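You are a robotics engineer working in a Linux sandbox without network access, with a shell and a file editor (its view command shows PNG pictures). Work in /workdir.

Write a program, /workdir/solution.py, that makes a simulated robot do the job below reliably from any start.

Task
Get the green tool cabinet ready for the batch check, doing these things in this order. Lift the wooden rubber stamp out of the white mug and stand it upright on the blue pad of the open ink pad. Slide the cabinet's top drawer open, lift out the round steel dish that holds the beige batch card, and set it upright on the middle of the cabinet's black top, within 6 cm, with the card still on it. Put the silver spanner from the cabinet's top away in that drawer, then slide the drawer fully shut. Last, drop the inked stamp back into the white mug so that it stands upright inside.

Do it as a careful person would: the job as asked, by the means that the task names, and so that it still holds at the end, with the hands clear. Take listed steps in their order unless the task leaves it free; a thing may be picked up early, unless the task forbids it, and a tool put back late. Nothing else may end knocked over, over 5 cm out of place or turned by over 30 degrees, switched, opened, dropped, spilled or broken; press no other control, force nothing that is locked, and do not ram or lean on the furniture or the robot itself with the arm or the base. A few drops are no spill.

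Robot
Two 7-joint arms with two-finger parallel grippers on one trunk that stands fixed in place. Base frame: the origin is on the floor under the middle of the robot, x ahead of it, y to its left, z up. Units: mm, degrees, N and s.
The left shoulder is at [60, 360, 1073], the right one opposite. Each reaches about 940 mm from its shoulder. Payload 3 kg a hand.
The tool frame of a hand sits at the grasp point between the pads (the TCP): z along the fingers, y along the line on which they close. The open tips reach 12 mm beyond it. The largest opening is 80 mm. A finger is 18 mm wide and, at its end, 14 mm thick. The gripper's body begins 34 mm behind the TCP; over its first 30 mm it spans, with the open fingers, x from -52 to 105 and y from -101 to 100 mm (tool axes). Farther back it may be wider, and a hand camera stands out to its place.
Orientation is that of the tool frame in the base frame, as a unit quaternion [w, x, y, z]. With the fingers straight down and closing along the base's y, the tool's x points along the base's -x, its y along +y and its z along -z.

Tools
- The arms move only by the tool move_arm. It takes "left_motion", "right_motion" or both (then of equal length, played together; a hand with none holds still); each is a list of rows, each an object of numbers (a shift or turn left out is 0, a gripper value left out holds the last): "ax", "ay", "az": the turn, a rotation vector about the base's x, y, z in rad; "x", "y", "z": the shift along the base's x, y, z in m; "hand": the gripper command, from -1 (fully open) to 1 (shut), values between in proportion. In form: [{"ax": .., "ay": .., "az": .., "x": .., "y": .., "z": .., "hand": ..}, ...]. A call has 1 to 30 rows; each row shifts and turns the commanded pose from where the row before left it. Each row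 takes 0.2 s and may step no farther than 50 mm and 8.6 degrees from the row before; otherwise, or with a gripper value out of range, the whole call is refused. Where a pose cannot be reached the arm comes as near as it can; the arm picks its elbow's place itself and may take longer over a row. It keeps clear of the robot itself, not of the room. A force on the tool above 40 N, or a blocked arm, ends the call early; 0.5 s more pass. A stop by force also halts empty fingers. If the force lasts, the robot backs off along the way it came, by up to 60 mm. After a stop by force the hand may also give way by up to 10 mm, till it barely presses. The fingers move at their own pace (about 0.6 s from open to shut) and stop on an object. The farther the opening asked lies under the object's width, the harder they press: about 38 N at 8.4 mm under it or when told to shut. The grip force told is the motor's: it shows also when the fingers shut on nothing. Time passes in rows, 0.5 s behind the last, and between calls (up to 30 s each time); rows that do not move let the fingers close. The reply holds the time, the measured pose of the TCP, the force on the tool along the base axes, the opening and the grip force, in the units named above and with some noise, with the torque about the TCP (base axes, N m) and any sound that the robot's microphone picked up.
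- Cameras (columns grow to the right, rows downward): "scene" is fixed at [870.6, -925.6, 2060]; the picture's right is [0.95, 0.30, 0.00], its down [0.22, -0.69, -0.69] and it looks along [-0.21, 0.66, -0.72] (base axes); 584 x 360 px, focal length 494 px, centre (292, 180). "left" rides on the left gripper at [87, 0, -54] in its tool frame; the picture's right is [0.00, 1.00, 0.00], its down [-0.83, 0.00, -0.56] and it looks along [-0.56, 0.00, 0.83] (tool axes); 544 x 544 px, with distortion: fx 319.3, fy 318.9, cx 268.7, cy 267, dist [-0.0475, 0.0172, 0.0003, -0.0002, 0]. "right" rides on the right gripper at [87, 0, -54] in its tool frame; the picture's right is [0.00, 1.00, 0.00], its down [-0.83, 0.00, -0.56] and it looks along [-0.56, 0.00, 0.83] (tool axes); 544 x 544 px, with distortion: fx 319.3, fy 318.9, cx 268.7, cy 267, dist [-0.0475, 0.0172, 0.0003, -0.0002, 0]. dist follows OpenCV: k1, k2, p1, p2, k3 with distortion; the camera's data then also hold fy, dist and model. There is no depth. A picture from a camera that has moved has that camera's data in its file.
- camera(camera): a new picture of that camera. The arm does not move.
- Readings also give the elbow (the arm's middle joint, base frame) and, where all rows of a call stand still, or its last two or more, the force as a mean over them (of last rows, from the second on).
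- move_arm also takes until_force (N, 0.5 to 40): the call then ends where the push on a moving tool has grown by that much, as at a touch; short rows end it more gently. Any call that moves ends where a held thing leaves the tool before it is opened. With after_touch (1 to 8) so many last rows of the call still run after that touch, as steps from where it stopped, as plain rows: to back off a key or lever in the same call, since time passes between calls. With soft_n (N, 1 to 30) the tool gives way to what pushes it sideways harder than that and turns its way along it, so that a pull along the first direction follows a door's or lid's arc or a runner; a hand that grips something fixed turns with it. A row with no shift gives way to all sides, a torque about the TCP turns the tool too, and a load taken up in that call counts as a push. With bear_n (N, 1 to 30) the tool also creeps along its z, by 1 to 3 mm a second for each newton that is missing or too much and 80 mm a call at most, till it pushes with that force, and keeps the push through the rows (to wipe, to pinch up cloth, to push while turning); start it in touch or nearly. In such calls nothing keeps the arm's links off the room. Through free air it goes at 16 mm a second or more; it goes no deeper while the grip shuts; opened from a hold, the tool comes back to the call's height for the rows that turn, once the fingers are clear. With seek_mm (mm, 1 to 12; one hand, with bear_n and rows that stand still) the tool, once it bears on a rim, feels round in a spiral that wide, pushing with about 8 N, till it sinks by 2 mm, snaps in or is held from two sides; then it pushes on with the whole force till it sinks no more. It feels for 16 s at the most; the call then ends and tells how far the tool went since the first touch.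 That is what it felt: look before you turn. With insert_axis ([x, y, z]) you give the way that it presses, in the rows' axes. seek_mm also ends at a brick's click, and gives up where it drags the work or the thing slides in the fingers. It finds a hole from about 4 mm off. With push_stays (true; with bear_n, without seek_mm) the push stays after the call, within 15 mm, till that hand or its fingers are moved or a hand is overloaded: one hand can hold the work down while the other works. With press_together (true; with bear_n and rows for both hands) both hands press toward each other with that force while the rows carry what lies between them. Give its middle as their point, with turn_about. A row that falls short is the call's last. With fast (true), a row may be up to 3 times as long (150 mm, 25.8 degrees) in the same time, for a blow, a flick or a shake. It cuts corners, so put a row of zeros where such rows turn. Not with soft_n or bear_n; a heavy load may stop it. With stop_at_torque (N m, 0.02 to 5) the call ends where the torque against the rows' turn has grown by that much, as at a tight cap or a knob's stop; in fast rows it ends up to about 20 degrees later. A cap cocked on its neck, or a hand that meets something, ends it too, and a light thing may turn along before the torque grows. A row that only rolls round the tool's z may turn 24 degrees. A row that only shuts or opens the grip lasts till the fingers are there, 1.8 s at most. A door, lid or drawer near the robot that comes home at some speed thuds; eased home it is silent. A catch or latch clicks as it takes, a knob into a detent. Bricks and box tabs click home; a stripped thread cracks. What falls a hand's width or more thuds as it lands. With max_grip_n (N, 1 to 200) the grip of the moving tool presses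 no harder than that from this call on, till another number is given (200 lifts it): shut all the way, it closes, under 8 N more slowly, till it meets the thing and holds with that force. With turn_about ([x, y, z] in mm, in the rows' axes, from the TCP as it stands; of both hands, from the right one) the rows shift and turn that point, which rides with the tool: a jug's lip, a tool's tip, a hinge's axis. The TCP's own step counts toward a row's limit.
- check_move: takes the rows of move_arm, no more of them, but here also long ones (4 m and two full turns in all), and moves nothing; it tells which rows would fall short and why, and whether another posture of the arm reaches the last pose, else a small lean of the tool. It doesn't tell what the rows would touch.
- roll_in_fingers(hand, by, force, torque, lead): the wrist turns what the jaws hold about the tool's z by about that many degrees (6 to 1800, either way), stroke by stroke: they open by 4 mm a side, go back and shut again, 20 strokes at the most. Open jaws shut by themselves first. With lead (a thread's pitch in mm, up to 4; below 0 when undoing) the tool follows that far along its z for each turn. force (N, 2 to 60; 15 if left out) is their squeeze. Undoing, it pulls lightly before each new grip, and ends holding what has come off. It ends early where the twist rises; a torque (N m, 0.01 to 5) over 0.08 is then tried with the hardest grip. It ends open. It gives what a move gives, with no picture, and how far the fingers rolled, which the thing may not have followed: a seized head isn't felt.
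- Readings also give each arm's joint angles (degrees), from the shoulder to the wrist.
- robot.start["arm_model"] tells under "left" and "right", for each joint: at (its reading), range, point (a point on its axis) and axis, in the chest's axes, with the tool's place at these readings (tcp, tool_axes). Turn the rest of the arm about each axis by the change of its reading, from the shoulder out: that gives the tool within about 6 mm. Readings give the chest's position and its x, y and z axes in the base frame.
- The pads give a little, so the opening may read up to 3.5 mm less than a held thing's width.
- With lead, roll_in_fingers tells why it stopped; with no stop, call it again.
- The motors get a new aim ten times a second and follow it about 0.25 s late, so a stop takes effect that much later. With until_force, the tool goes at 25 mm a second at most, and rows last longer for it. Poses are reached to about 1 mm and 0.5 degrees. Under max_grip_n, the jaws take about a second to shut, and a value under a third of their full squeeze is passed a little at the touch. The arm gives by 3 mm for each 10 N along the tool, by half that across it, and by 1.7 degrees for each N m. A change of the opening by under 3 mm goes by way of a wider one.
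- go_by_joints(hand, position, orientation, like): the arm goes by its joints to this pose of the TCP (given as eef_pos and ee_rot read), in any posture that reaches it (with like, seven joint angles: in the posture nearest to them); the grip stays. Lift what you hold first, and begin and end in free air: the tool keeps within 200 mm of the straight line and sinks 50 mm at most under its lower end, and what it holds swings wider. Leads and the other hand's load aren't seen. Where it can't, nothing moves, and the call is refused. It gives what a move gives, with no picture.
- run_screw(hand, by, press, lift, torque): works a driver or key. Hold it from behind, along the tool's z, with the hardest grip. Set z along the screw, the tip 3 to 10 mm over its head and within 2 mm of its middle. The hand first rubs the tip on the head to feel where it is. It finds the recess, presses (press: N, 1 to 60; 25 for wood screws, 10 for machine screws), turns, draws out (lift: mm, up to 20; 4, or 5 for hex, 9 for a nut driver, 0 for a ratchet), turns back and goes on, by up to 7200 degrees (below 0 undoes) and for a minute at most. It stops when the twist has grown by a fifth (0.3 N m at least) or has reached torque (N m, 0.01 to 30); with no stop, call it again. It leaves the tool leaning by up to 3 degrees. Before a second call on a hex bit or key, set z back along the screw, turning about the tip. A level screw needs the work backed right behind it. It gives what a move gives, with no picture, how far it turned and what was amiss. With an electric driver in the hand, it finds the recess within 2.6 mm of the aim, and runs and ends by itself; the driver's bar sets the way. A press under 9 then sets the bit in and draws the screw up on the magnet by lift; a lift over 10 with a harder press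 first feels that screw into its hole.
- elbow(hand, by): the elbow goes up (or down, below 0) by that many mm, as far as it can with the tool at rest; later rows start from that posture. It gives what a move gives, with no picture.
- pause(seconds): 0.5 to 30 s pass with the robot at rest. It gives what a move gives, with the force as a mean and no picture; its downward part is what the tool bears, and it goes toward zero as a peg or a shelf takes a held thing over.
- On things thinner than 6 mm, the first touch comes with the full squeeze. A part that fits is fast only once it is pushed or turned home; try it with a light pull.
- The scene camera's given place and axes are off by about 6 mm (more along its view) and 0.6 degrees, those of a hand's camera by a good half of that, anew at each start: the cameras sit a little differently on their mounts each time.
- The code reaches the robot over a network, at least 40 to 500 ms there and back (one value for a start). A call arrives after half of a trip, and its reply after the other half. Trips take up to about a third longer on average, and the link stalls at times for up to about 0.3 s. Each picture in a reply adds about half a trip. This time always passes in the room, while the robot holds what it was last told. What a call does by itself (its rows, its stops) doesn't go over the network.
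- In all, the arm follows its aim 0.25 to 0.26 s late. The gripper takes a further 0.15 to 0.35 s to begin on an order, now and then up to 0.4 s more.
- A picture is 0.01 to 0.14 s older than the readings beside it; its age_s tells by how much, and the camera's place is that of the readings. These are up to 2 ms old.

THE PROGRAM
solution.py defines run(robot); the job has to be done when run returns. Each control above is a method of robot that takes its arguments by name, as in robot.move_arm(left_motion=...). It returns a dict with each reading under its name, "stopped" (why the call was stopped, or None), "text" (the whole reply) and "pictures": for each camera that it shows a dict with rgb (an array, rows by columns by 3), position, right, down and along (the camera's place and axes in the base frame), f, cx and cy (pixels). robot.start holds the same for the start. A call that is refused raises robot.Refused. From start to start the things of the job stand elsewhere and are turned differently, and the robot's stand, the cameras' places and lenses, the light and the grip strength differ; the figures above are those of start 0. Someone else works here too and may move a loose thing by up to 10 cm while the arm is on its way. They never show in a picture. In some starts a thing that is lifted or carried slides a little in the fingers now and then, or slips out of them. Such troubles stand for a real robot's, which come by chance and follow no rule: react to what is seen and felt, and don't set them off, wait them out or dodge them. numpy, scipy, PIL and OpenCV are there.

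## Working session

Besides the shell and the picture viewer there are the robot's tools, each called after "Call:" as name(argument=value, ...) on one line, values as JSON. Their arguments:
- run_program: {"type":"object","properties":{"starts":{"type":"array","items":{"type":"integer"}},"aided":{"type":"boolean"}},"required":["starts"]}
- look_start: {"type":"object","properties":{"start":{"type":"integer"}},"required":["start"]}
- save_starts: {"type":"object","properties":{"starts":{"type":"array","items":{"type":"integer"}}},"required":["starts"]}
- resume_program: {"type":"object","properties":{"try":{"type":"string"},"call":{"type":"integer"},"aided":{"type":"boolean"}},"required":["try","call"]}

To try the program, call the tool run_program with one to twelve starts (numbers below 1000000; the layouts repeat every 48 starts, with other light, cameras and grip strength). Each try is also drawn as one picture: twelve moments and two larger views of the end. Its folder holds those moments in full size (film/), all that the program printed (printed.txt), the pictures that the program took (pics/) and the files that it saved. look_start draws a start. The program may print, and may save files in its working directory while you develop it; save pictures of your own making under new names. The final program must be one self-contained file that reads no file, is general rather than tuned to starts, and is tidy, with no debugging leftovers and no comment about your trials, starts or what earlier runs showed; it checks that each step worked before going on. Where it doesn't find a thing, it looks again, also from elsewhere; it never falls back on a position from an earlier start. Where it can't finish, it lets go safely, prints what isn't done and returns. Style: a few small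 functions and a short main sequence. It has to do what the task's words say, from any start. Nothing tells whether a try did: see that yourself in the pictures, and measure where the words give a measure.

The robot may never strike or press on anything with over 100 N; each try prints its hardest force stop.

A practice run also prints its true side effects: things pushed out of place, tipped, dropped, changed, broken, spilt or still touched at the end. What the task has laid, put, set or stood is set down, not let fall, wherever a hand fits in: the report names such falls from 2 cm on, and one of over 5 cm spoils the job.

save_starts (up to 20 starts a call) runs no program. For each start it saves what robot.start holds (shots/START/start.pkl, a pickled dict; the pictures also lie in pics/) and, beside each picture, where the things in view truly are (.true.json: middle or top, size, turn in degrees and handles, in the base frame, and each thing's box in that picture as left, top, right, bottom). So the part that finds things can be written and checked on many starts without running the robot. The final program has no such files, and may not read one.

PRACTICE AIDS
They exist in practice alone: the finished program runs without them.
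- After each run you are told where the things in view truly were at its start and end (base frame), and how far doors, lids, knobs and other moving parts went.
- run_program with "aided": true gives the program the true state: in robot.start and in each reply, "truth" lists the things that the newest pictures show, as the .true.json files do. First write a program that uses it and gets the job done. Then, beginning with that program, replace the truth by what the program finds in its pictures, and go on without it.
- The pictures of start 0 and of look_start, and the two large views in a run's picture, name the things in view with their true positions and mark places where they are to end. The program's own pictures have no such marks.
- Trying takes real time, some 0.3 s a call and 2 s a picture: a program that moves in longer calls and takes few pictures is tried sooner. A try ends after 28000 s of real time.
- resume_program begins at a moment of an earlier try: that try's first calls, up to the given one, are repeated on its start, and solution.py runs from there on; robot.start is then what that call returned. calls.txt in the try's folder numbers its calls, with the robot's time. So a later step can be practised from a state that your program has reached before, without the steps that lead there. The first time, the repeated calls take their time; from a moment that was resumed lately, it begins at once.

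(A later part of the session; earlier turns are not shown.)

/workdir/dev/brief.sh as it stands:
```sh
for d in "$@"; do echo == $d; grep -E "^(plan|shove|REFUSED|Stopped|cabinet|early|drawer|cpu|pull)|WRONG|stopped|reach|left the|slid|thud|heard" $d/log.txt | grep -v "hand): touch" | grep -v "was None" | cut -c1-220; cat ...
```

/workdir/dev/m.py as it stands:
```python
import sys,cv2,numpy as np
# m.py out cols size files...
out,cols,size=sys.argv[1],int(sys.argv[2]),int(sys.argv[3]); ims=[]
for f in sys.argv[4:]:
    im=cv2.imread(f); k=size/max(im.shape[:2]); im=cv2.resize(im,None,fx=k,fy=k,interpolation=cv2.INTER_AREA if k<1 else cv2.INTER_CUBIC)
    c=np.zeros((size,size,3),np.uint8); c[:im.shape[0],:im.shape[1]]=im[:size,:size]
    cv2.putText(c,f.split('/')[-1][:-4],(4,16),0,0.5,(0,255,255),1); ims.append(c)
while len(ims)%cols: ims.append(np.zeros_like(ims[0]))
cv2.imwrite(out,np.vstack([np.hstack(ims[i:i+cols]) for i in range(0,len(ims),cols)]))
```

Call:
run_program(starts=[2,19,43,5,12,36], aided=true)

```text
start 2: the program ran to its end; ended at 569 s after 290 calls; force stops 0; side effects: none; picture: runs/033_start2/film.png
truly, at the start (base frame, mm): rubber stamp middle [761.0, -200.0, 1003.0], turned 0.0 degrees; ink pad top [918.0, 220.0, 974.0], turned 60.0 degrees; top tool cabinet drawer middle [769.0, 0.0, 872.0], slid to 0.0 (shut 0.0, open 375.0); tool cabinet top top [868.0, 0.0, 960.0], turned -90.0 degrees; spanner middle [711.0, 13.0, 964.0], turned 127.0 degrees; enamel mug middle [776.0, -200.0, 1000.0], turned 0.0 degrees
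truly, at the end (base frame, mm): rubber stamp middle [634.0, 7.0, 977.0], turned -72.0 degrees; ink pad top [917.0, 218.0, 974.0], turned 59.0 degrees; top tool cabinet drawer middle [769.0, 0.0, 872.0], slid to 0.0 (shut 0.0, open 375.0); tool cabinet top top [868.0, 0.0, 960.0], turned -90.0 degrees; spanner middle [714.0, 15.0, 964.0], turned 129.0 degrees; enamel mug middle [776.0, -202.0, 1000.0], turned 0.0 degrees; rubber mallet middle [420.0, -778.0, 929.0], turned 85.0 degrees
truly, parts that move: top tool cabinet drawer slides from 0 (shut) to 375 (open) mm: 0 at the start, 0 to 0 on the way, 0 at the end; second tool cabinet drawer slides from 0 (shut) to 375 (open) mm: 0 at the start, 0 to 0 on the way, 0 at the end; third tool cabinet drawer slides from 0 (shut) to 375 (open) mm: 0 at the start, 0 to 0 on the way, 0 at the end; fourth tool cabinet drawer slides from 0 (shut) to 375 (open) mm: 0 at the start, 0 to 0 on the way, 0 at the end
pad recovered
mug recovered
wall recovered
front recovered
spanner FAILED I can't get the stamp to its place

start 19: the program ran to its end; ended at 48 s after 22 calls; force stops 0; side effects: none; picture: runs/033_start19/film.png
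truly, at the start (base frame, mm): rubber stamp middle [791.0, 340.0, 1003.0], turned 45.0 degrees; ink pad top [705.0, 738.0, 974.0], turned 117.0 degrees; top tool cabinet drawer middle [685.0, 402.0, 872.0], slid to 0.0 (shut 0.0, open 375.0); tool cabinet top top [755.0, 472.0, 960.0], turned -45.0 degrees; spanner middle [668.0, 527.0, 964.0], turned 41.0 degrees; enamel mug middle [802.0, 351.0, 1000.0], turned 45.0 degrees
truly, at the end (base frame, mm): rubber stamp middle [798.0, 683.0, 976.0], turned 47.0 degrees; ink pad top [703.0, 736.0, 974.0], turned 116.0 degrees; top tool cabinet drawer middle [685.0, 402.0, 872.0], slid to 0.0 (shut 0.0, open 375.0); tool cabinet top top [755.0, 472.0, 960.0], turned -45.0 degrees; spanner middle [668.0, 527.0, 964.0], turned 41.0 degrees; enamel mug middle [802.0, 351.0, 1000.0], turned 45.0 degrees
truly, parts that move: top tool cabinet drawer slides from 0 (shut) to 375 (open) mm: 0 at the start, 0 to 0 on the way, 0 at the end; second tool cabinet drawer slides from 0 (shut) to 375 (open) mm: 0 at the start, 0 to 0 on the way, 0 at the end; third tool cabinet drawer slides from 0 (shut) to 375 (open) mm: 0 at the start, 0 to 0 on the way, 0 at the end
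pad FAILED I can't get the stamp to its place

start 43: the program ran to its end; ended at 76 s after 33 calls; force stops 0; side effects: none; picture: runs/033_start43/film.png
truly, at the start (base frame, mm): rubber stamp middle [699.0, -300.0, 1003.0], turned 0.0 degrees; ink pad top [776.0, 39.0, 974.0], turned 1.0 degrees; top tool cabinet drawer middle [719.0, -100.0, 872.0], slid to 0.0 (shut 0.0, open 375.0); tool cabinet top top [818.0, -100.0, 960.0], turned -90.0 degrees; spanner middle [653.0, -100.0, 964.0], turned 81.0 degrees; enamel mug middle [714.0, -300.0, 1000.0], turned 0.0 degrees; ink pad middle [775.0, 75.0, 968.0], turned 1.0 degrees
truly, at the end (base frame, mm): rubber stamp middle [921.0, 43.0, 976.0], turned 95.0 degrees; ink pad top [775.0, 39.0, 974.0], turned 1.0 degrees; top tool cabinet drawer middle [719.0, -100.0, 872.0], slid to 0.0 (shut 0.0, open 375.0); tool cabinet top top [818.0, -100.0, 960.0], turned -90.0 degrees; spanner middle [653.0, -100.0, 964.0], turned 81.0 degrees; enamel mug middle [714.0, -301.0, 1000.0], turned 0.0 degrees
truly, parts that move: top tool cabinet drawer slides from 0 (shut) to 375 (open) mm: 0 at the start, 0 to 0 on the way, 0 at the end; second tool cabinet drawer slides from 0 (shut) to 375 (open) mm: 0 at the start, 0 to 0 on the way, 0 at the end; third tool cabinet drawer slides from 0 (shut) to 375 (open) mm: 0 at the start, 0 to 0 on the way, 0 at the end
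pad FAILED I can't get the stamp to its place

start 5: the program ran to its end; ended at 621 s after 318 calls; force stops 0; side effects: none; picture: runs/033_start5/film.png
truly, at the start (base frame, mm): rubber stamp middle [786.0, -200.0, 1003.0], turned 0.0 degrees; ink pad top [811.0, 241.0, 974.0], turned -180.0 degrees; top tool cabinet drawer middle [719.0, 0.0, 872.0], slid to 0.0 (shut 0.0, open 375.0); tool cabinet top top [818.0, 0.0, 960.0], turned -90.0 degrees; spanner middle [656.0, -120.0, 964.0], turned -101.0 degrees; enamel mug middle [801.0, -200.0, 1000.0], turned 0.0 degrees; ink pad middle [811.0, 205.0, 968.0], turned -180.0 degrees
truly, at the end (base frame, mm): rubber stamp middle [899.0, -296.0, 982.0], turned -161.0 degrees; ink pad top [811.0, 241.0, 974.0], turned 180.0 degrees; top tool cabinet drawer middle [719.0, 0.0, 872.0], slid to 0.0 (shut 0.0, open 375.0); tool cabinet top top [818.0, 0.0, 960.0], turned -90.0 degrees; spanner middle [656.0, -120.0, 964.0], turned -101.0 degrees; enamel mug middle [801.0, -199.0, 1000.0], turned 0.0 degrees
truly, parts that move: top tool cabinet drawer slides from 0 (shut) to 375 (open) mm: 0 at the start, 0 to 0 on the way, 0 at the end; second tool cabinet drawer slides from 0 (shut) to 375 (open) mm: 0 at the start, 0 to 0 on the way, 0 at the end; third tool cabinet drawer slides from 0 (shut) to 375 (open) mm: 0 at the start, 0 to 0 on the way, 0 at the end; fourth tool cabinet drawer slides from 0 (shut) to 375 (open) mm: 0 at the start, 0 to 0 on the way, 0 at the end
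pad recovered
mug FAILED I can't get the stamp to its place

start 12: the program ran to its end; ended at 558 s after 269 calls; force stops 0; side effects: none; picture: runs/033_start12/film.png
truly, at the start (base frame, mm): rubber stamp middle [800.0, -164.0, 1003.0], turned 0.0 degrees; ink pad top [854.0, 156.0, 974.0], turned 93.0 degrees; top tool cabinet drawer middle [769.0, 0.0, 872.0], slid to 0.0 (shut 0.0, open 375.0); tool cabinet top top [868.0, 0.0, 960.0], turned -90.0 degrees; spanner middle [673.0, -42.0, 964.0], turned -82.0 degrees; enamel mug middle [815.0, -164.0, 1000.0], turned 0.0 degrees
truly, at the end (base frame, mm): rubber stamp middle [752.0, -93.0, 999.0], turned -151.0 degrees; ink pad top [857.0, 156.0, 974.0], turned 92.0 degrees; top tool cabinet drawer middle [769.0, 0.0, 872.0], slid to 0.0 (shut 0.0, open 375.0); tool cabinet top top [868.0, 0.0, 960.0], turned -90.0 degrees; spanner middle [672.0, -42.0, 964.0], turned -82.0 degrees; enamel mug middle [811.0, -163.0, 1000.0], turned -2.0 degrees; rubber mallet middle [420.0, -778.0, 929.0], turned 85.0 degrees
truly, parts that move: top tool cabinet drawer slides from 0 (shut) to 375 (open) mm: 0 at the start, 0 to 0 on the way, 0 at the end; second tool cabinet drawer slides from 0 (shut) to 375 (open) mm: 0 at the start, 0 to 0 on the way, 0 at the end; third tool cabinet drawer slides from 0 (shut) to 375 (open) mm: 0 at the start, 0 to 0 on the way, 0 at the end; fourth tool cabinet drawer slides from 0 (shut) to 375 (open) mm: 0 at the start, 0 to 0 on the way, 0 at the end
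pad recovered
mug recovered
wall recovered
front recovered
spanner recovered
mugrim recovered

start 36: the program ran to its end; ended at 40 s after 23 calls; force stops 0; side effects: none; picture: runs/033_start36/film.png
truly, at the start (base frame, mm): rubber stamp middle [800.0, -221.0, 1003.0], turned 0.0 degrees; ink pad top [837.0, 35.0, 974.0], turned -44.0 degrees; top tool cabinet drawer middle [769.0, -100.0, 872.0], slid to 0.0 (shut 0.0, open 375.0); tool cabinet top top [868.0, -100.0, 960.0], turned -90.0 degrees; spanner middle [694.0, -119.0, 964.0], turned 96.0 degrees; enamel mug middle [815.0, -221.0, 1000.0], turned 0.0 degrees
truly, at the end (base frame, mm): rubber stamp middle [921.0, -124.0, 976.0], turned 20.0 degrees; ink pad top [837.0, 35.0, 974.0], turned -44.0 degrees; top tool cabinet drawer middle [769.0, -100.0, 872.0], slid to 0.0 (shut 0.0, open 375.0); tool cabinet top top [868.0, -100.0, 960.0], turned -90.0 degrees; spanner middle [694.0, -119.0, 964.0], turned 96.0 degrees; enamel mug middle [815.0, -221.0, 1000.0], turned 0.0 degrees
truly, parts that move: top tool cabinet drawer slides from 0 (shut) to 375 (open) mm: 0 at the start, 0 to 0 on the way, 0 at the end; second tool cabinet drawer slides from 0 (shut) to 375 (open) mm: 0 at the start, 0 to 0 on the way, 0 at the end; third tool cabinet drawer slides from 0 (shut) to 375 (open) mm: 0 at the start, 0 to 0 on the way, 0 at the end
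pad FAILED I can't get the stamp to its place
```

```bash
cd /workdir; for s in 19 43 36; do sh dev/brief.sh runs/033_start$s | cut -c1-170 | tail -8; done; sh dev/brief.sh runs/033_start5 | cut -c1-190 | awk '/DROP mug/{p=1} p' | head -50
```

```text
== runs/033_start19
cabinet [755.  471.7] 44.88 rough [759.7 475.1]
plan DROP pad [191 218 974] y-5
plan LIES [174 157 976] y3 t89 true [177 158 976] y3 t90
plan stamp -inf None False
cpu 5.944141219
pad FAILED I can't get the stamp to its place
plan DROP pad [-76 162 974] y144
plan LIES [ 68 181 976] y65 t89 true [ 72 183 976] y64 t90
plan stamp -304.3 left False
shove -8.027685754497611 left [127.7 225.5 976.1] [ 0.6 -0.3 -0.7] [-50.8 -35.6   0. ]
plan stamp -304.0 left False
plan relay stamp -190.5 left
cpu 10.605720385000001
pad FAILED I can't get the stamp to its place
== runs/033_start36
cabinet [869.9 -99.3] -0.08 rough [875.2 -63.2]
plan DROP pad [-35  93 974] y-94
plan LIES [ 38  11 976] y20 t89 true [ 37  12 976] y20 t90
plan stamp -inf None False
cpu 7.024484581
pad FAILED I can't get the stamp to its place
plan DROP mug [ -35 -275  960] y-90
   see stamp! 0.84 [  45 -313  995] y-160 t108 err [-5.8 -3.4  2.6] WRONG true [  51 -310  993] y-146 t106 tilt 108
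plan LIES [  45 -313  995] y-160 t108 true [  51 -310  993] y-146 t106
plan stamp -275.6 right False
shove -19.06828307872172 right [ 125.1 -313.9  976.1] [ 0.5  0.5 -0.7] [-61.  11.   0.]
#84 168.5 R move 3  [ 123.9 -314.8 1072.3] F [-1  0  0] w 0.0 q [ -8  70  21  22  18  62 -59] right hand out of reach, approached as far as the arm can: row 3 (row 3: the arm is stretched; s
plan relay stamp 5.8 right
   see stamp! 0.92 [  45 -313  995] y-161 t108 err [-7.6 -3.3  0.5] WRONG true [  53 -310  995] y-167 t109 tilt 108
plan stamp -275.4 right False
shove -18.45746612548828 right [ 125.  -315.3  976.1] [ 0.5  0.5 -0.7] [-60.8  12.    0. ]
#101 197.3 R move 3  [ 123.6 -315.  1082.6] F [0 0 0] w 0.0 q [-10  65  23  30  16  59 -59] right hand out of reach, approached as far as the arm can: row 3 (row 3: the arm is stretched; sho
plan relay stamp 3.1 right
   see stamp! 0.92 [  46 -312  995] y-161 t108 err [-6.6 -3.4  1. ] WRONG true [  52 -308  994] y-160 t108 tilt 108
plan stamp -275.3 right False
shove -22.221424102783203 right [ 125.6 -314.5  976.1] [ 0.5  0.5 -0.7] [-60.7  12.4   0. ]
#118 229.5 R move 3  [ 123.8 -314.9 1084.3] F [-1 -1  1] w 0.0 q [ -7  66  16  26  22  61 -59] right hand out of reach, approached as far as the arm can: row 3 (row 3: the arm is stretched; 
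plan relay stamp 2.3 right
   see stamp! 0.92 [  46 -311  995] y-159 t108 err [-6.5 -2.9  1.2] WRONG true [  53 -308  994] y-163 t108 tilt 108
plan stamp -283.2 right False
plan relay stamp -8.6 right
   see stamp! 0.91 [  46 -310  995] y-159 t108 err [-7.  -1.6  0.7] WRONG true [  53 -308  995] y-171 t109 tilt 108
plan stamp -296.0 right False
plan relay stamp -13.0 right
   see stamp! 0.91 [  47 -309  995] y-160 t108 err [-4.6 -4.   1. ] WRONG true [  52 -305  994] y-141 t108 tilt 108
plan stamp -295.8 right False
plan relay stamp -18.2 right
   see stamp! 0.90 [  45 -310  995] y-159 t108 err [-7.7 -2.7  0.7] WRONG true [  52 -307  995] y-171 t109 tilt 108
plan stamp -296.2 right False
plan relay stamp -13.0 right
   see stamp! 0.93 [  44 -310  995] y-159 t108 err [-6.5 -2.6  1.2] WRONG true [  51 -307  994] y-163 t108 tilt 108
plan stamp -309.6 right False
plan relay stamp -33.0 right
   see stamp! 0.91 [  44 -310  995] y-159 t108 err [-6.7 -4.8  0.5] WRONG true [  51 -305  995] y-149 t109 tilt 108
plan stamp -309.6 right False
plan relay stamp -33.0 right
   see stamp! 0.91 [  43 -309  995] y-158 t108 err [-6.8 -2.9  1.2] WRONG true [  50 -306  994] y-153 t108 tilt 108
plan stamp -309.8 right False
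plan relay stamp -41.6 right
   see stamp! 0.92 [  43 -310  995] y-158 t108 err [-7.5 -3.6  0.7] WRONG true [  50 -306  995] y-162 t109 tilt 108
plan stamp -305.5 right False
plan relay stamp -53.0 right
   see stamp! 0.91 [  43 -308  995] y-159 t108 err [-5.9 -2.5  1.2] WRONG true [  49 -306  994] y-163 t108 tilt 108
plan stamp -322.8 right False
plan relay stamp -60.9 right
   see stamp! 0.93 [  42 -310  995] y-159 t108 err [-6.  -2.5  1.2] WRONG true [  48 -307  994] y-163 t108 tilt 108
plan stamp -285.7 right False
plan relay stamp -44.4 right
   see stamp! 0.90 [  42 -310  995] y-159 t108 err [-6.  -2.8  1.2] WRONG true [  48 -307  994] y-163 t108 tilt 108
plan stamp -305.6 right False
plan relay stamp -63.3 right
```

```bash
cd /workdir && sh dev/brief.sh runs/033_start2 | cut -c1-190 | awk '/DROP spanner/{p=1} p' | head -40
```

```text
plan DROP spanner [-156   13  960] y127
   see stamp! 0.54 [-225   37  973] y-173 t32 err [-25.6  17.3  -7.9] WRONG true [-200   20  981] y-100 t95 tilt 95
plan LIES [-225   37  973] y-173 t32 true [-200   20  981] y-100 t95
plan stamp 30.8 left False
   see stamp! 0.62 [-253   37 1012] y-170 t125 err [-53.5  17.3  31.9] WRONG true [-200   20  981] y-100 t95 tilt 95
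plan stamp -174.6 left False
plan relay stamp 12.4 left
   see stamp! 0.63 [-264   32  995] y170 t108 err [-64.2  11.6  14.8] WRONG true [-200   20  981] y-100 t95 tilt 95
plan stamp -37.0 right False
plan relay stamp 11.0 left
   see stamp! 0.68 [-266   31  995] y171 t108 err [-65.7  11.1  14.8] WRONG true [-200   20  981] y-100 t95 tilt 95
   see stamp! 0.62 [-261   29  995] y-171 t108 err [-59.1   5.7  14.9] WRONG true [-202   23  981] y-95 t95 tilt 95
plan stamp -6.5 left False
plan relay stamp 17.6 left
   see stamp! 0.69 [-268   30  995] y171 t108 err [-65.8   7.5  14.9] WRONG true [-202   23  981] y-95 t95 tilt 95
plan stamp -2.5 left False
shove 49.0 left [-262.    78.3  973. ] [ 0. -0. -1.] [ 22.4 -57.8   0. ]
   see mug 0.67 [-105 -204  960] y0 err [ 5.1 -1.9 -0. ] WRONG true [-110 -202  960] y0 tilt 0
   see stamp! 0.70 [-254   -3  995] y-144 t108 err [-55.4 -21.1  14.8] WRONG true [-199   18  981] y-74 t95 tilt 95
plan stamp -1.9 left False
plan relay stamp 12.9 left
   see stamp! 0.75 [-212   13  961] y113 t11 err [-13.5  -4.6 -19.4] WRONG true [-199   18  981] y-74 t95 tilt 95
plan stamp 30.8 left True
   see stamp! 0.58 [-270    5  995] y91 t96 err [-71.1 -13.   14.4] WRONG true [-199   18  981] y-74 t95 tilt 95
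plan stamp 12.3 left False
   see stamp! 0.68 [-202   17  975] y-62 t51 err [-3.5 -0.8 -5.1] WRONG true [-199   18  981] y-74 t95 tilt 95
plan stamp 30.8 left False
   see stamp! 0.66 [-255   11 1002] y-144 t114 err [-56.   -7.2  21.1] WRONG true [-199   18  981] y-74 t95 tilt 95
plan stamp -167.3 left False
plan relay stamp 21.4 left
   see stamp! 0.68 [-263   -1  995] y-161 t108 err [-64.5 -19.5  14.8] WRONG true [-199   18  981] y-74 t95 tilt 95
plan stamp 6.2 left False
plan relay stamp 17.7 right
   see stamp! 0.75 [-210   18  964] y107 t15 err [-11.5  -0.4 -17. ] WRONG true [-199   18  981] y-74 t95 tilt 95
plan stamp 30.8 left True
   see stamp! 0.53 [-263   -1  995] y-163 t108 err [-64.2 -19.3  14.8] WRONG true [-199   18  981] y-74 t95 tilt 95
plan stamp 6.8 left False
plan relay stamp 18.0 right
   see stamp! 0.74 [-210   18  964] y106 t16 err [-11.3  -0.  -16.2] WRONG true [-199   18  981] y-74 t95 tilt 95
plan stamp 30.8 left True
```

```bash
cd /workdir && grep -v "see \(mug\|pad\|spanner\)" runs/033_start5/log.txt | awk '/DROP mug/{p=1} p' | sed -n '6,62p' | cut -c1-200
```

```text
plan LIES [  45 -313  995] y-160 t108 true [  51 -310  993] y-146 t106
plan stamp -275.6 right False
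shove -19.06828307872172 right [ 125.1 -313.9  976.1] [ 0.5  0.5 -0.7] [-61.  11.   0.]
#80 162.1 R go_b 0  [  77.8 -313.1 1221. ] F [2 0 1] w 49.6 q [ -9  48  14  39  26  66 -57]
#81 163.5 R move 1  [  77.9 -313.4 1220.5] F [0 0 1] w 0.0 q [ -9  47  14  40  26  66 -57]
#82 165.9 R move 9  [ 124.2 -314.6 1009.3] F [-2 -1  7] w 0.0 q [ -8  65  16  39  27  52 -67]
#83 167.1 R move 10 4 [ 124.8 -313.8 1009.3] F [0 0 1] w 0.0 q [ -8  66  16  38  27  53 -66] stopped in row 3 (right hand): touch
#84 168.5 R move 3  [ 123.9 -314.8 1072.3] F [-1  0  0] w 0.0 q [ -8  70  21  22  18  62 -59] right hand out of reach, approached as far as the arm can: row 3 (row 3: the arm is stretched; short by 33
      off [ -1.2  -0.9 -33.8] lean 45
plan relay stamp 5.8 right
#85 171.2 R move 1  [ 123.9 -314.6 1072.6] F [ 0 -1 -1] w 39.1 q [ -8  70  21  22  18  62 -59]
#86 173.2 R move 4  [  77.1 -314.9 1219.3] F [ 0 -1  0] w 39.1 q [-13  47  21  43  22  64 -56]
#87 175.5 R go_b 0  [  55.1 -309.5 1220.5] F [-1  0  1] w 39.1 q [ 1 41  2 45  8 68  8]
#88 176.6 R move 2  [  54.7 -309.5 1136.6] F [0 0 1] w 39.1 q [-2 36  6 65  6 52  7]
#89 camera right
   see stamp! 0.92 [  49 -312  995] y-161 t108 err [-3.5 -2.2  1. ] true [  52 -309  994] y-150 t108 tilt 108
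#90 179.7 R move 8  [ 100.8 -294.2 1004.6] F [0 0 0] w 39.1 q [ 1 53  5 56  5 45  9]
#91 181.0 R move 9 4 [ 103.1 -294.7 1002.1] F [0 0 1] w 39.1 q [ 1 54  5 54  5 46  9] stopped in row 4 (right hand): touch
#92 182.5 R move 1  [ 103.2 -294.3 1002.1] F [0 0 0] w 51.1 q [ 1 54  5 54  5 46  9]
#93 184.0 R move 4  [ 100.8 -293.9 1099.9] F [ 0  0 -1] w 37.5 q [ 1 54  4 41  4 60 10]
#94 185.2 R move 3  [  60.1 -295.4 1221.1] F [ 1 -1  0] w 37.5 q [ 1 44  4 40  4 70 12]
#95 187.2 R go_b 0  [-184.7 -312.7 1370.6] F [ 0 -2  0] w 37.5 q [ 17   3 -13  73   0  94   4]
#96 camera right
   see stamp! 0.92 [  45 -313  995] y-161 t108 err [-7.6 -3.3  0.5] WRONG true [  53 -310  995] y-167 t109 tilt 108
plan stamp -275.4 right False
shove -18.45746612548828 right [ 125.  -315.3  976.1] [ 0.5  0.5 -0.7] [-60.8  12.    0. ]
#97 191.1 R go_b 0  [  78.  -315.7 1219.3] F [1 0 0] w 37.5 q [-10  47  16  41  25  65 -57]
#98 192.3 R move 1  [  78.  -315.8 1219.8] F [1 0 0] w 0.0 q [-10  47  16  41  25  65 -57]
#99 194.8 R move 9  [ 124.3 -315.1 1009.3] F [-1 -1  6] w 0.0 q [ -9  64  17  41  26  51 -66]
#100 195.8 R move 10 4 [ 124.7 -315.6 1009.2] F [0 0 2] w 0.0 q [ -9  64  17  41  26  51 -66] stopped in row 2 (right hand): touch
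#101 197.3 R move 3  [ 123.6 -315.  1082.6] F [0 0 0] w 0.0 q [-10  65  23  30  16  59 -59] right hand out of reach, approached as far as the arm can: row 3 (row 3: the arm is stretched; short by 23.0
      off [ -1.4   0.3 -23.5] lean 45
plan relay stamp 3.1 right
#102 199.9 R move 1  [ 123.6 -315.  1082.9] F [0 0 0] w 39.0 q [-10  65  23  30  16  59 -59]
#103 201.3 R move 4  [  78.2 -316.1 1220.2] F [0 0 1] w 39.0 q [-14  46  24  44  18  62 -55]
#104 204.8 R go_b 0  [  44.6 -313.3 1220.4] F [0 0 0] w 39.0 q [  -8   37   16   54   -3   64 -168]
#105 205.8 R move 2  [  44.6 -313.1 1137.1] F [-1  0  1] w 39.0 q [  -7   34   13   70    0   50 -170]
#106 camera right
   see stamp! 0.98 [  54 -307  995] y-163 t108 err [-0.2  2.1  0.5] true [  54 -309  995] y-167 t109 tilt 108
#107 209.0 R move 9  [ 106.9 -290.6 1004.4] F [0 0 0] w 39.0 q [  -2   56   12   52   -4   47 -166]
#108 210.4 R move 9 4 [ 107.  -290.4 1002.5] F [0 0 0] w 39.0 q [  -2   56   12   52   -4   47 -166] stopped in row 4 (right hand): touch
#109 211.9 R move 1  [ 107.  -290.4 1002.4] F [0 0 1] w 37.1 q [  -2   56   12   52   -4   47 -166]
#110 213.3 R move 4  [ 100.8 -290.7 1099.8] F [1 0 0] w 37.1 q [  -2   54   12   41   -4   59 -165]
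#111 214.5 R move 3  [  60.3 -293.4 1220.5] F [ 0 -1  0] w 37.1 q [  -2   44   13   40   -4   70 -164]
#112 219.3 R go_b 0  [-184.4 -313.2 1370.3] F [0 0 0] w 37.1 q [ 15   3 -11  72   0  94   4]
#113 camera right
   see stamp! 0.92 [  46 -312  995] y-161 t108 err [-6.6 -3.4  1. ] WRONG true [  52 -308  994] y-160 t108 tilt 108
plan stamp -275.3 right False
shove -22.221424102783203 right [ 125.6 -314.5  976.1] [ 0.5  0.5 -0.7] [-60.7  12.4   0. ]
#114 223.1 R go_b 0  [  77.9 -315.  1220.1] F [ 1 -1  0] w 37.1 q [ -9  46  14  42  26  64 -56]
#115 224.4 R move 1  [  77.9 -314.3 1220.1] F [0 0 0] w 0.0 q [ -9  46  14  42  26  64 -56]
#116 226.9 R move 9  [ 125.  -315.2 1009.1] F [-1  0  6] w 0.0 q [ -8  64  16  40  27  51 -66]
#117 228.1 R move 10 4 [ 125.3 -314.2 1009.3] F [-1  1  2] w 0.0 q [ -8  64  16  41  27  51 -66] stopped in row 3 (right hand): touch
#118 229.5 R move 3  [ 123.8 -314.9 1084.3] F [-1 -1  1] w 0.0 q [ -7  66  16  26  22  61 -59] right hand out of reach, approached as far as the arm can: row 3 (row 3: the arm is stretched; short by 2
      off [ -1.8  -0.4 -21.8] lean 45
plan relay stamp 2.3 right
#119 232.1 R move 1  [ 123.9 -314.5 1084.4] F [0 0 0] w 39.3 q [ -7  66  16  26  22  61 -59]
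```

```bash
cd /workdir && ls runs/033_start5/film; ls runs/033_start5/pics | grep png | sed -n 17,24p | tr '\n' ' '; F=$(ls runs/033_start5/pics/*_right.png | awk -F/ '$4>"100"' | head -3); python3 dev/m.py /tmp/m.png 3 520 $F $(ls runs/033_start5/film/0[5-7]*)
```

```text
00_0s.png
01_27s.png
02_54s.png
03_93s.png
04_127s.png
05_162s.png
06_201s.png
07_257s.png
08_320s.png
09_421s.png
10_523s.png
11_621s.png
086_right.png 099_right.png 111_right.png 119_right.png 131_right.png 139_right.png 150_right.png 158_right.png 
```

View /tmp/m.png

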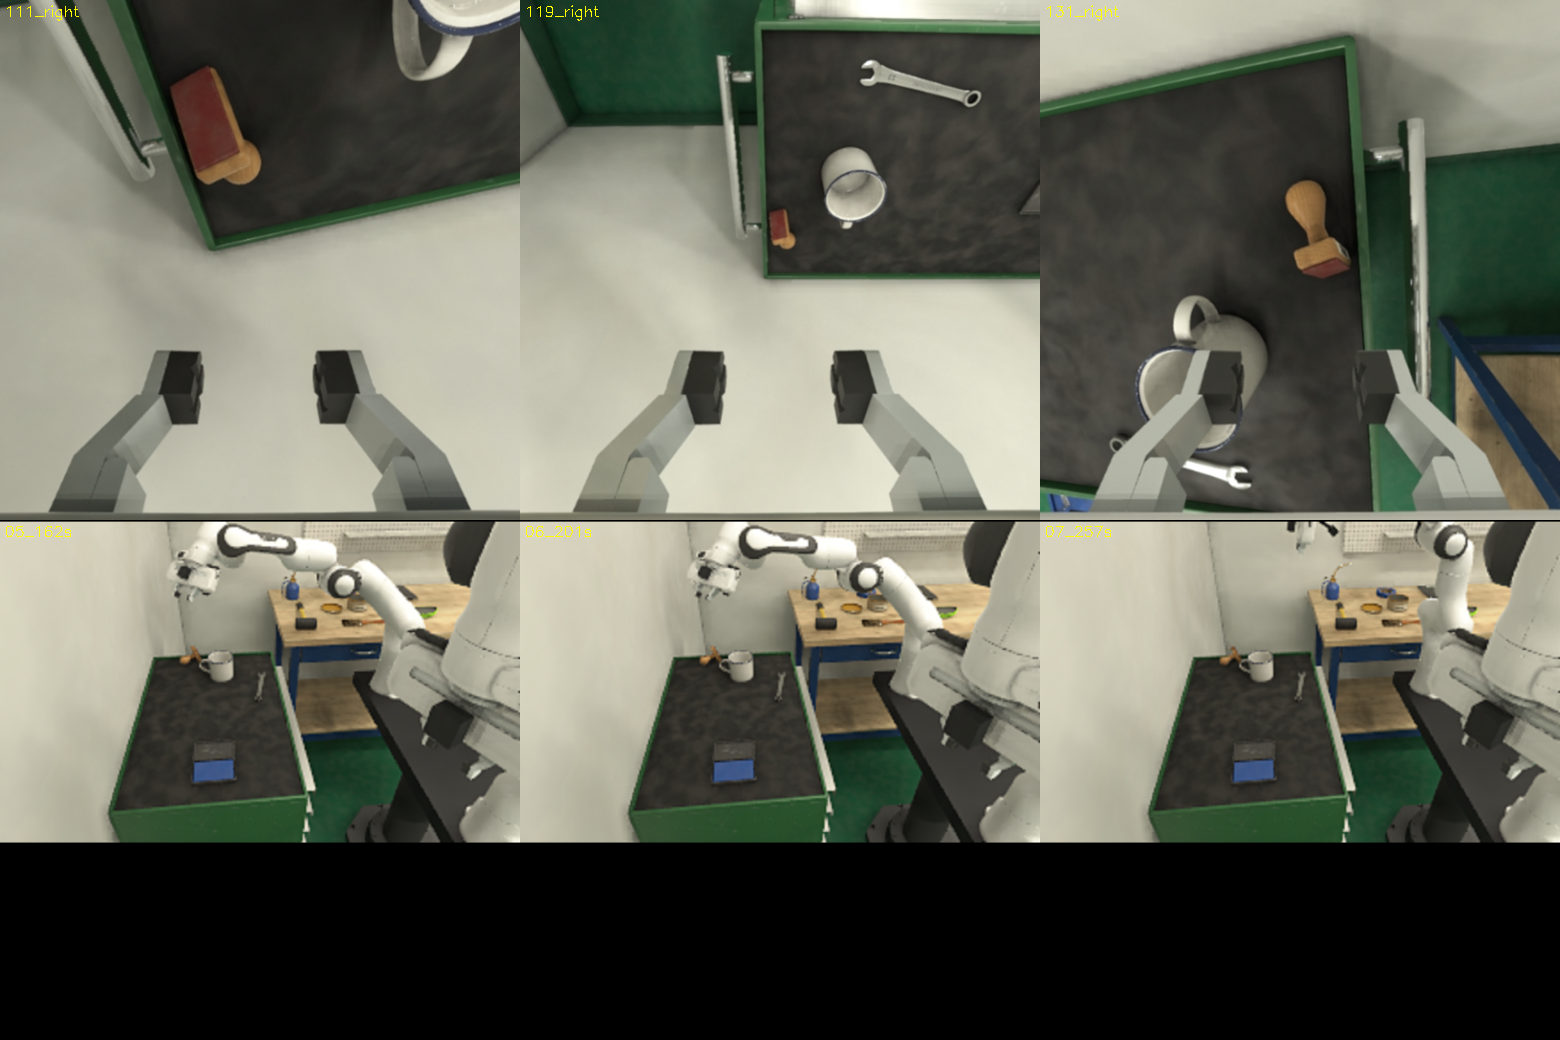

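```bash
cd /workdir; cat dev/final.sh; sh dev/final.sh; wc -l solution.py; python -m pyflakes solution.py 2>&1 | head; grep -n -i -E "log\(|truth|open\(|pickle|imwrite|debug|start [0-9]" solution.py | head -20
```

```text
cd /workdir; cat src/a_head.py src/b_eyes.py src/c_arm.py src/d_plan.py src/e_job.py | grep -v '^ *log(' | python3 -c "
import sys,re; print(re.sub(r'\n{4,}','\n\n\n',sys.stdin.read()).rstrip())" > solution.py; python3 -c "import solution"; wc solution.py; grep -n "log(" solution.py | grep -v np.log
 1269  8560 67291 solution.py
1269 solution.py
python3.13: No module named pyflakes
124:    r, g, b = np.moveaxis(np.log((rgb + 4) / (mat + 4)), -1, 0)
262:        logs = np.log(self.rgb + 4)
365:    view.maps = -np.log(view.rgb.mean(2) + 4)[None]
601:    def in_the_open(self, pose):
611:            self.move(self.in_the_open(raised(self.aim, HIGH)))
616:        pose = self.in_the_open(pose)
636:        spot = self.in_the_open(at(*target[:2], 1370, azimuth) @ at(-230) @ hand_down())[:3, 3]
1065:                above = arm.off_the_wall(arm.in_the_open(shifted(view, aside + [0, 0, heights.pop(0)])))
```

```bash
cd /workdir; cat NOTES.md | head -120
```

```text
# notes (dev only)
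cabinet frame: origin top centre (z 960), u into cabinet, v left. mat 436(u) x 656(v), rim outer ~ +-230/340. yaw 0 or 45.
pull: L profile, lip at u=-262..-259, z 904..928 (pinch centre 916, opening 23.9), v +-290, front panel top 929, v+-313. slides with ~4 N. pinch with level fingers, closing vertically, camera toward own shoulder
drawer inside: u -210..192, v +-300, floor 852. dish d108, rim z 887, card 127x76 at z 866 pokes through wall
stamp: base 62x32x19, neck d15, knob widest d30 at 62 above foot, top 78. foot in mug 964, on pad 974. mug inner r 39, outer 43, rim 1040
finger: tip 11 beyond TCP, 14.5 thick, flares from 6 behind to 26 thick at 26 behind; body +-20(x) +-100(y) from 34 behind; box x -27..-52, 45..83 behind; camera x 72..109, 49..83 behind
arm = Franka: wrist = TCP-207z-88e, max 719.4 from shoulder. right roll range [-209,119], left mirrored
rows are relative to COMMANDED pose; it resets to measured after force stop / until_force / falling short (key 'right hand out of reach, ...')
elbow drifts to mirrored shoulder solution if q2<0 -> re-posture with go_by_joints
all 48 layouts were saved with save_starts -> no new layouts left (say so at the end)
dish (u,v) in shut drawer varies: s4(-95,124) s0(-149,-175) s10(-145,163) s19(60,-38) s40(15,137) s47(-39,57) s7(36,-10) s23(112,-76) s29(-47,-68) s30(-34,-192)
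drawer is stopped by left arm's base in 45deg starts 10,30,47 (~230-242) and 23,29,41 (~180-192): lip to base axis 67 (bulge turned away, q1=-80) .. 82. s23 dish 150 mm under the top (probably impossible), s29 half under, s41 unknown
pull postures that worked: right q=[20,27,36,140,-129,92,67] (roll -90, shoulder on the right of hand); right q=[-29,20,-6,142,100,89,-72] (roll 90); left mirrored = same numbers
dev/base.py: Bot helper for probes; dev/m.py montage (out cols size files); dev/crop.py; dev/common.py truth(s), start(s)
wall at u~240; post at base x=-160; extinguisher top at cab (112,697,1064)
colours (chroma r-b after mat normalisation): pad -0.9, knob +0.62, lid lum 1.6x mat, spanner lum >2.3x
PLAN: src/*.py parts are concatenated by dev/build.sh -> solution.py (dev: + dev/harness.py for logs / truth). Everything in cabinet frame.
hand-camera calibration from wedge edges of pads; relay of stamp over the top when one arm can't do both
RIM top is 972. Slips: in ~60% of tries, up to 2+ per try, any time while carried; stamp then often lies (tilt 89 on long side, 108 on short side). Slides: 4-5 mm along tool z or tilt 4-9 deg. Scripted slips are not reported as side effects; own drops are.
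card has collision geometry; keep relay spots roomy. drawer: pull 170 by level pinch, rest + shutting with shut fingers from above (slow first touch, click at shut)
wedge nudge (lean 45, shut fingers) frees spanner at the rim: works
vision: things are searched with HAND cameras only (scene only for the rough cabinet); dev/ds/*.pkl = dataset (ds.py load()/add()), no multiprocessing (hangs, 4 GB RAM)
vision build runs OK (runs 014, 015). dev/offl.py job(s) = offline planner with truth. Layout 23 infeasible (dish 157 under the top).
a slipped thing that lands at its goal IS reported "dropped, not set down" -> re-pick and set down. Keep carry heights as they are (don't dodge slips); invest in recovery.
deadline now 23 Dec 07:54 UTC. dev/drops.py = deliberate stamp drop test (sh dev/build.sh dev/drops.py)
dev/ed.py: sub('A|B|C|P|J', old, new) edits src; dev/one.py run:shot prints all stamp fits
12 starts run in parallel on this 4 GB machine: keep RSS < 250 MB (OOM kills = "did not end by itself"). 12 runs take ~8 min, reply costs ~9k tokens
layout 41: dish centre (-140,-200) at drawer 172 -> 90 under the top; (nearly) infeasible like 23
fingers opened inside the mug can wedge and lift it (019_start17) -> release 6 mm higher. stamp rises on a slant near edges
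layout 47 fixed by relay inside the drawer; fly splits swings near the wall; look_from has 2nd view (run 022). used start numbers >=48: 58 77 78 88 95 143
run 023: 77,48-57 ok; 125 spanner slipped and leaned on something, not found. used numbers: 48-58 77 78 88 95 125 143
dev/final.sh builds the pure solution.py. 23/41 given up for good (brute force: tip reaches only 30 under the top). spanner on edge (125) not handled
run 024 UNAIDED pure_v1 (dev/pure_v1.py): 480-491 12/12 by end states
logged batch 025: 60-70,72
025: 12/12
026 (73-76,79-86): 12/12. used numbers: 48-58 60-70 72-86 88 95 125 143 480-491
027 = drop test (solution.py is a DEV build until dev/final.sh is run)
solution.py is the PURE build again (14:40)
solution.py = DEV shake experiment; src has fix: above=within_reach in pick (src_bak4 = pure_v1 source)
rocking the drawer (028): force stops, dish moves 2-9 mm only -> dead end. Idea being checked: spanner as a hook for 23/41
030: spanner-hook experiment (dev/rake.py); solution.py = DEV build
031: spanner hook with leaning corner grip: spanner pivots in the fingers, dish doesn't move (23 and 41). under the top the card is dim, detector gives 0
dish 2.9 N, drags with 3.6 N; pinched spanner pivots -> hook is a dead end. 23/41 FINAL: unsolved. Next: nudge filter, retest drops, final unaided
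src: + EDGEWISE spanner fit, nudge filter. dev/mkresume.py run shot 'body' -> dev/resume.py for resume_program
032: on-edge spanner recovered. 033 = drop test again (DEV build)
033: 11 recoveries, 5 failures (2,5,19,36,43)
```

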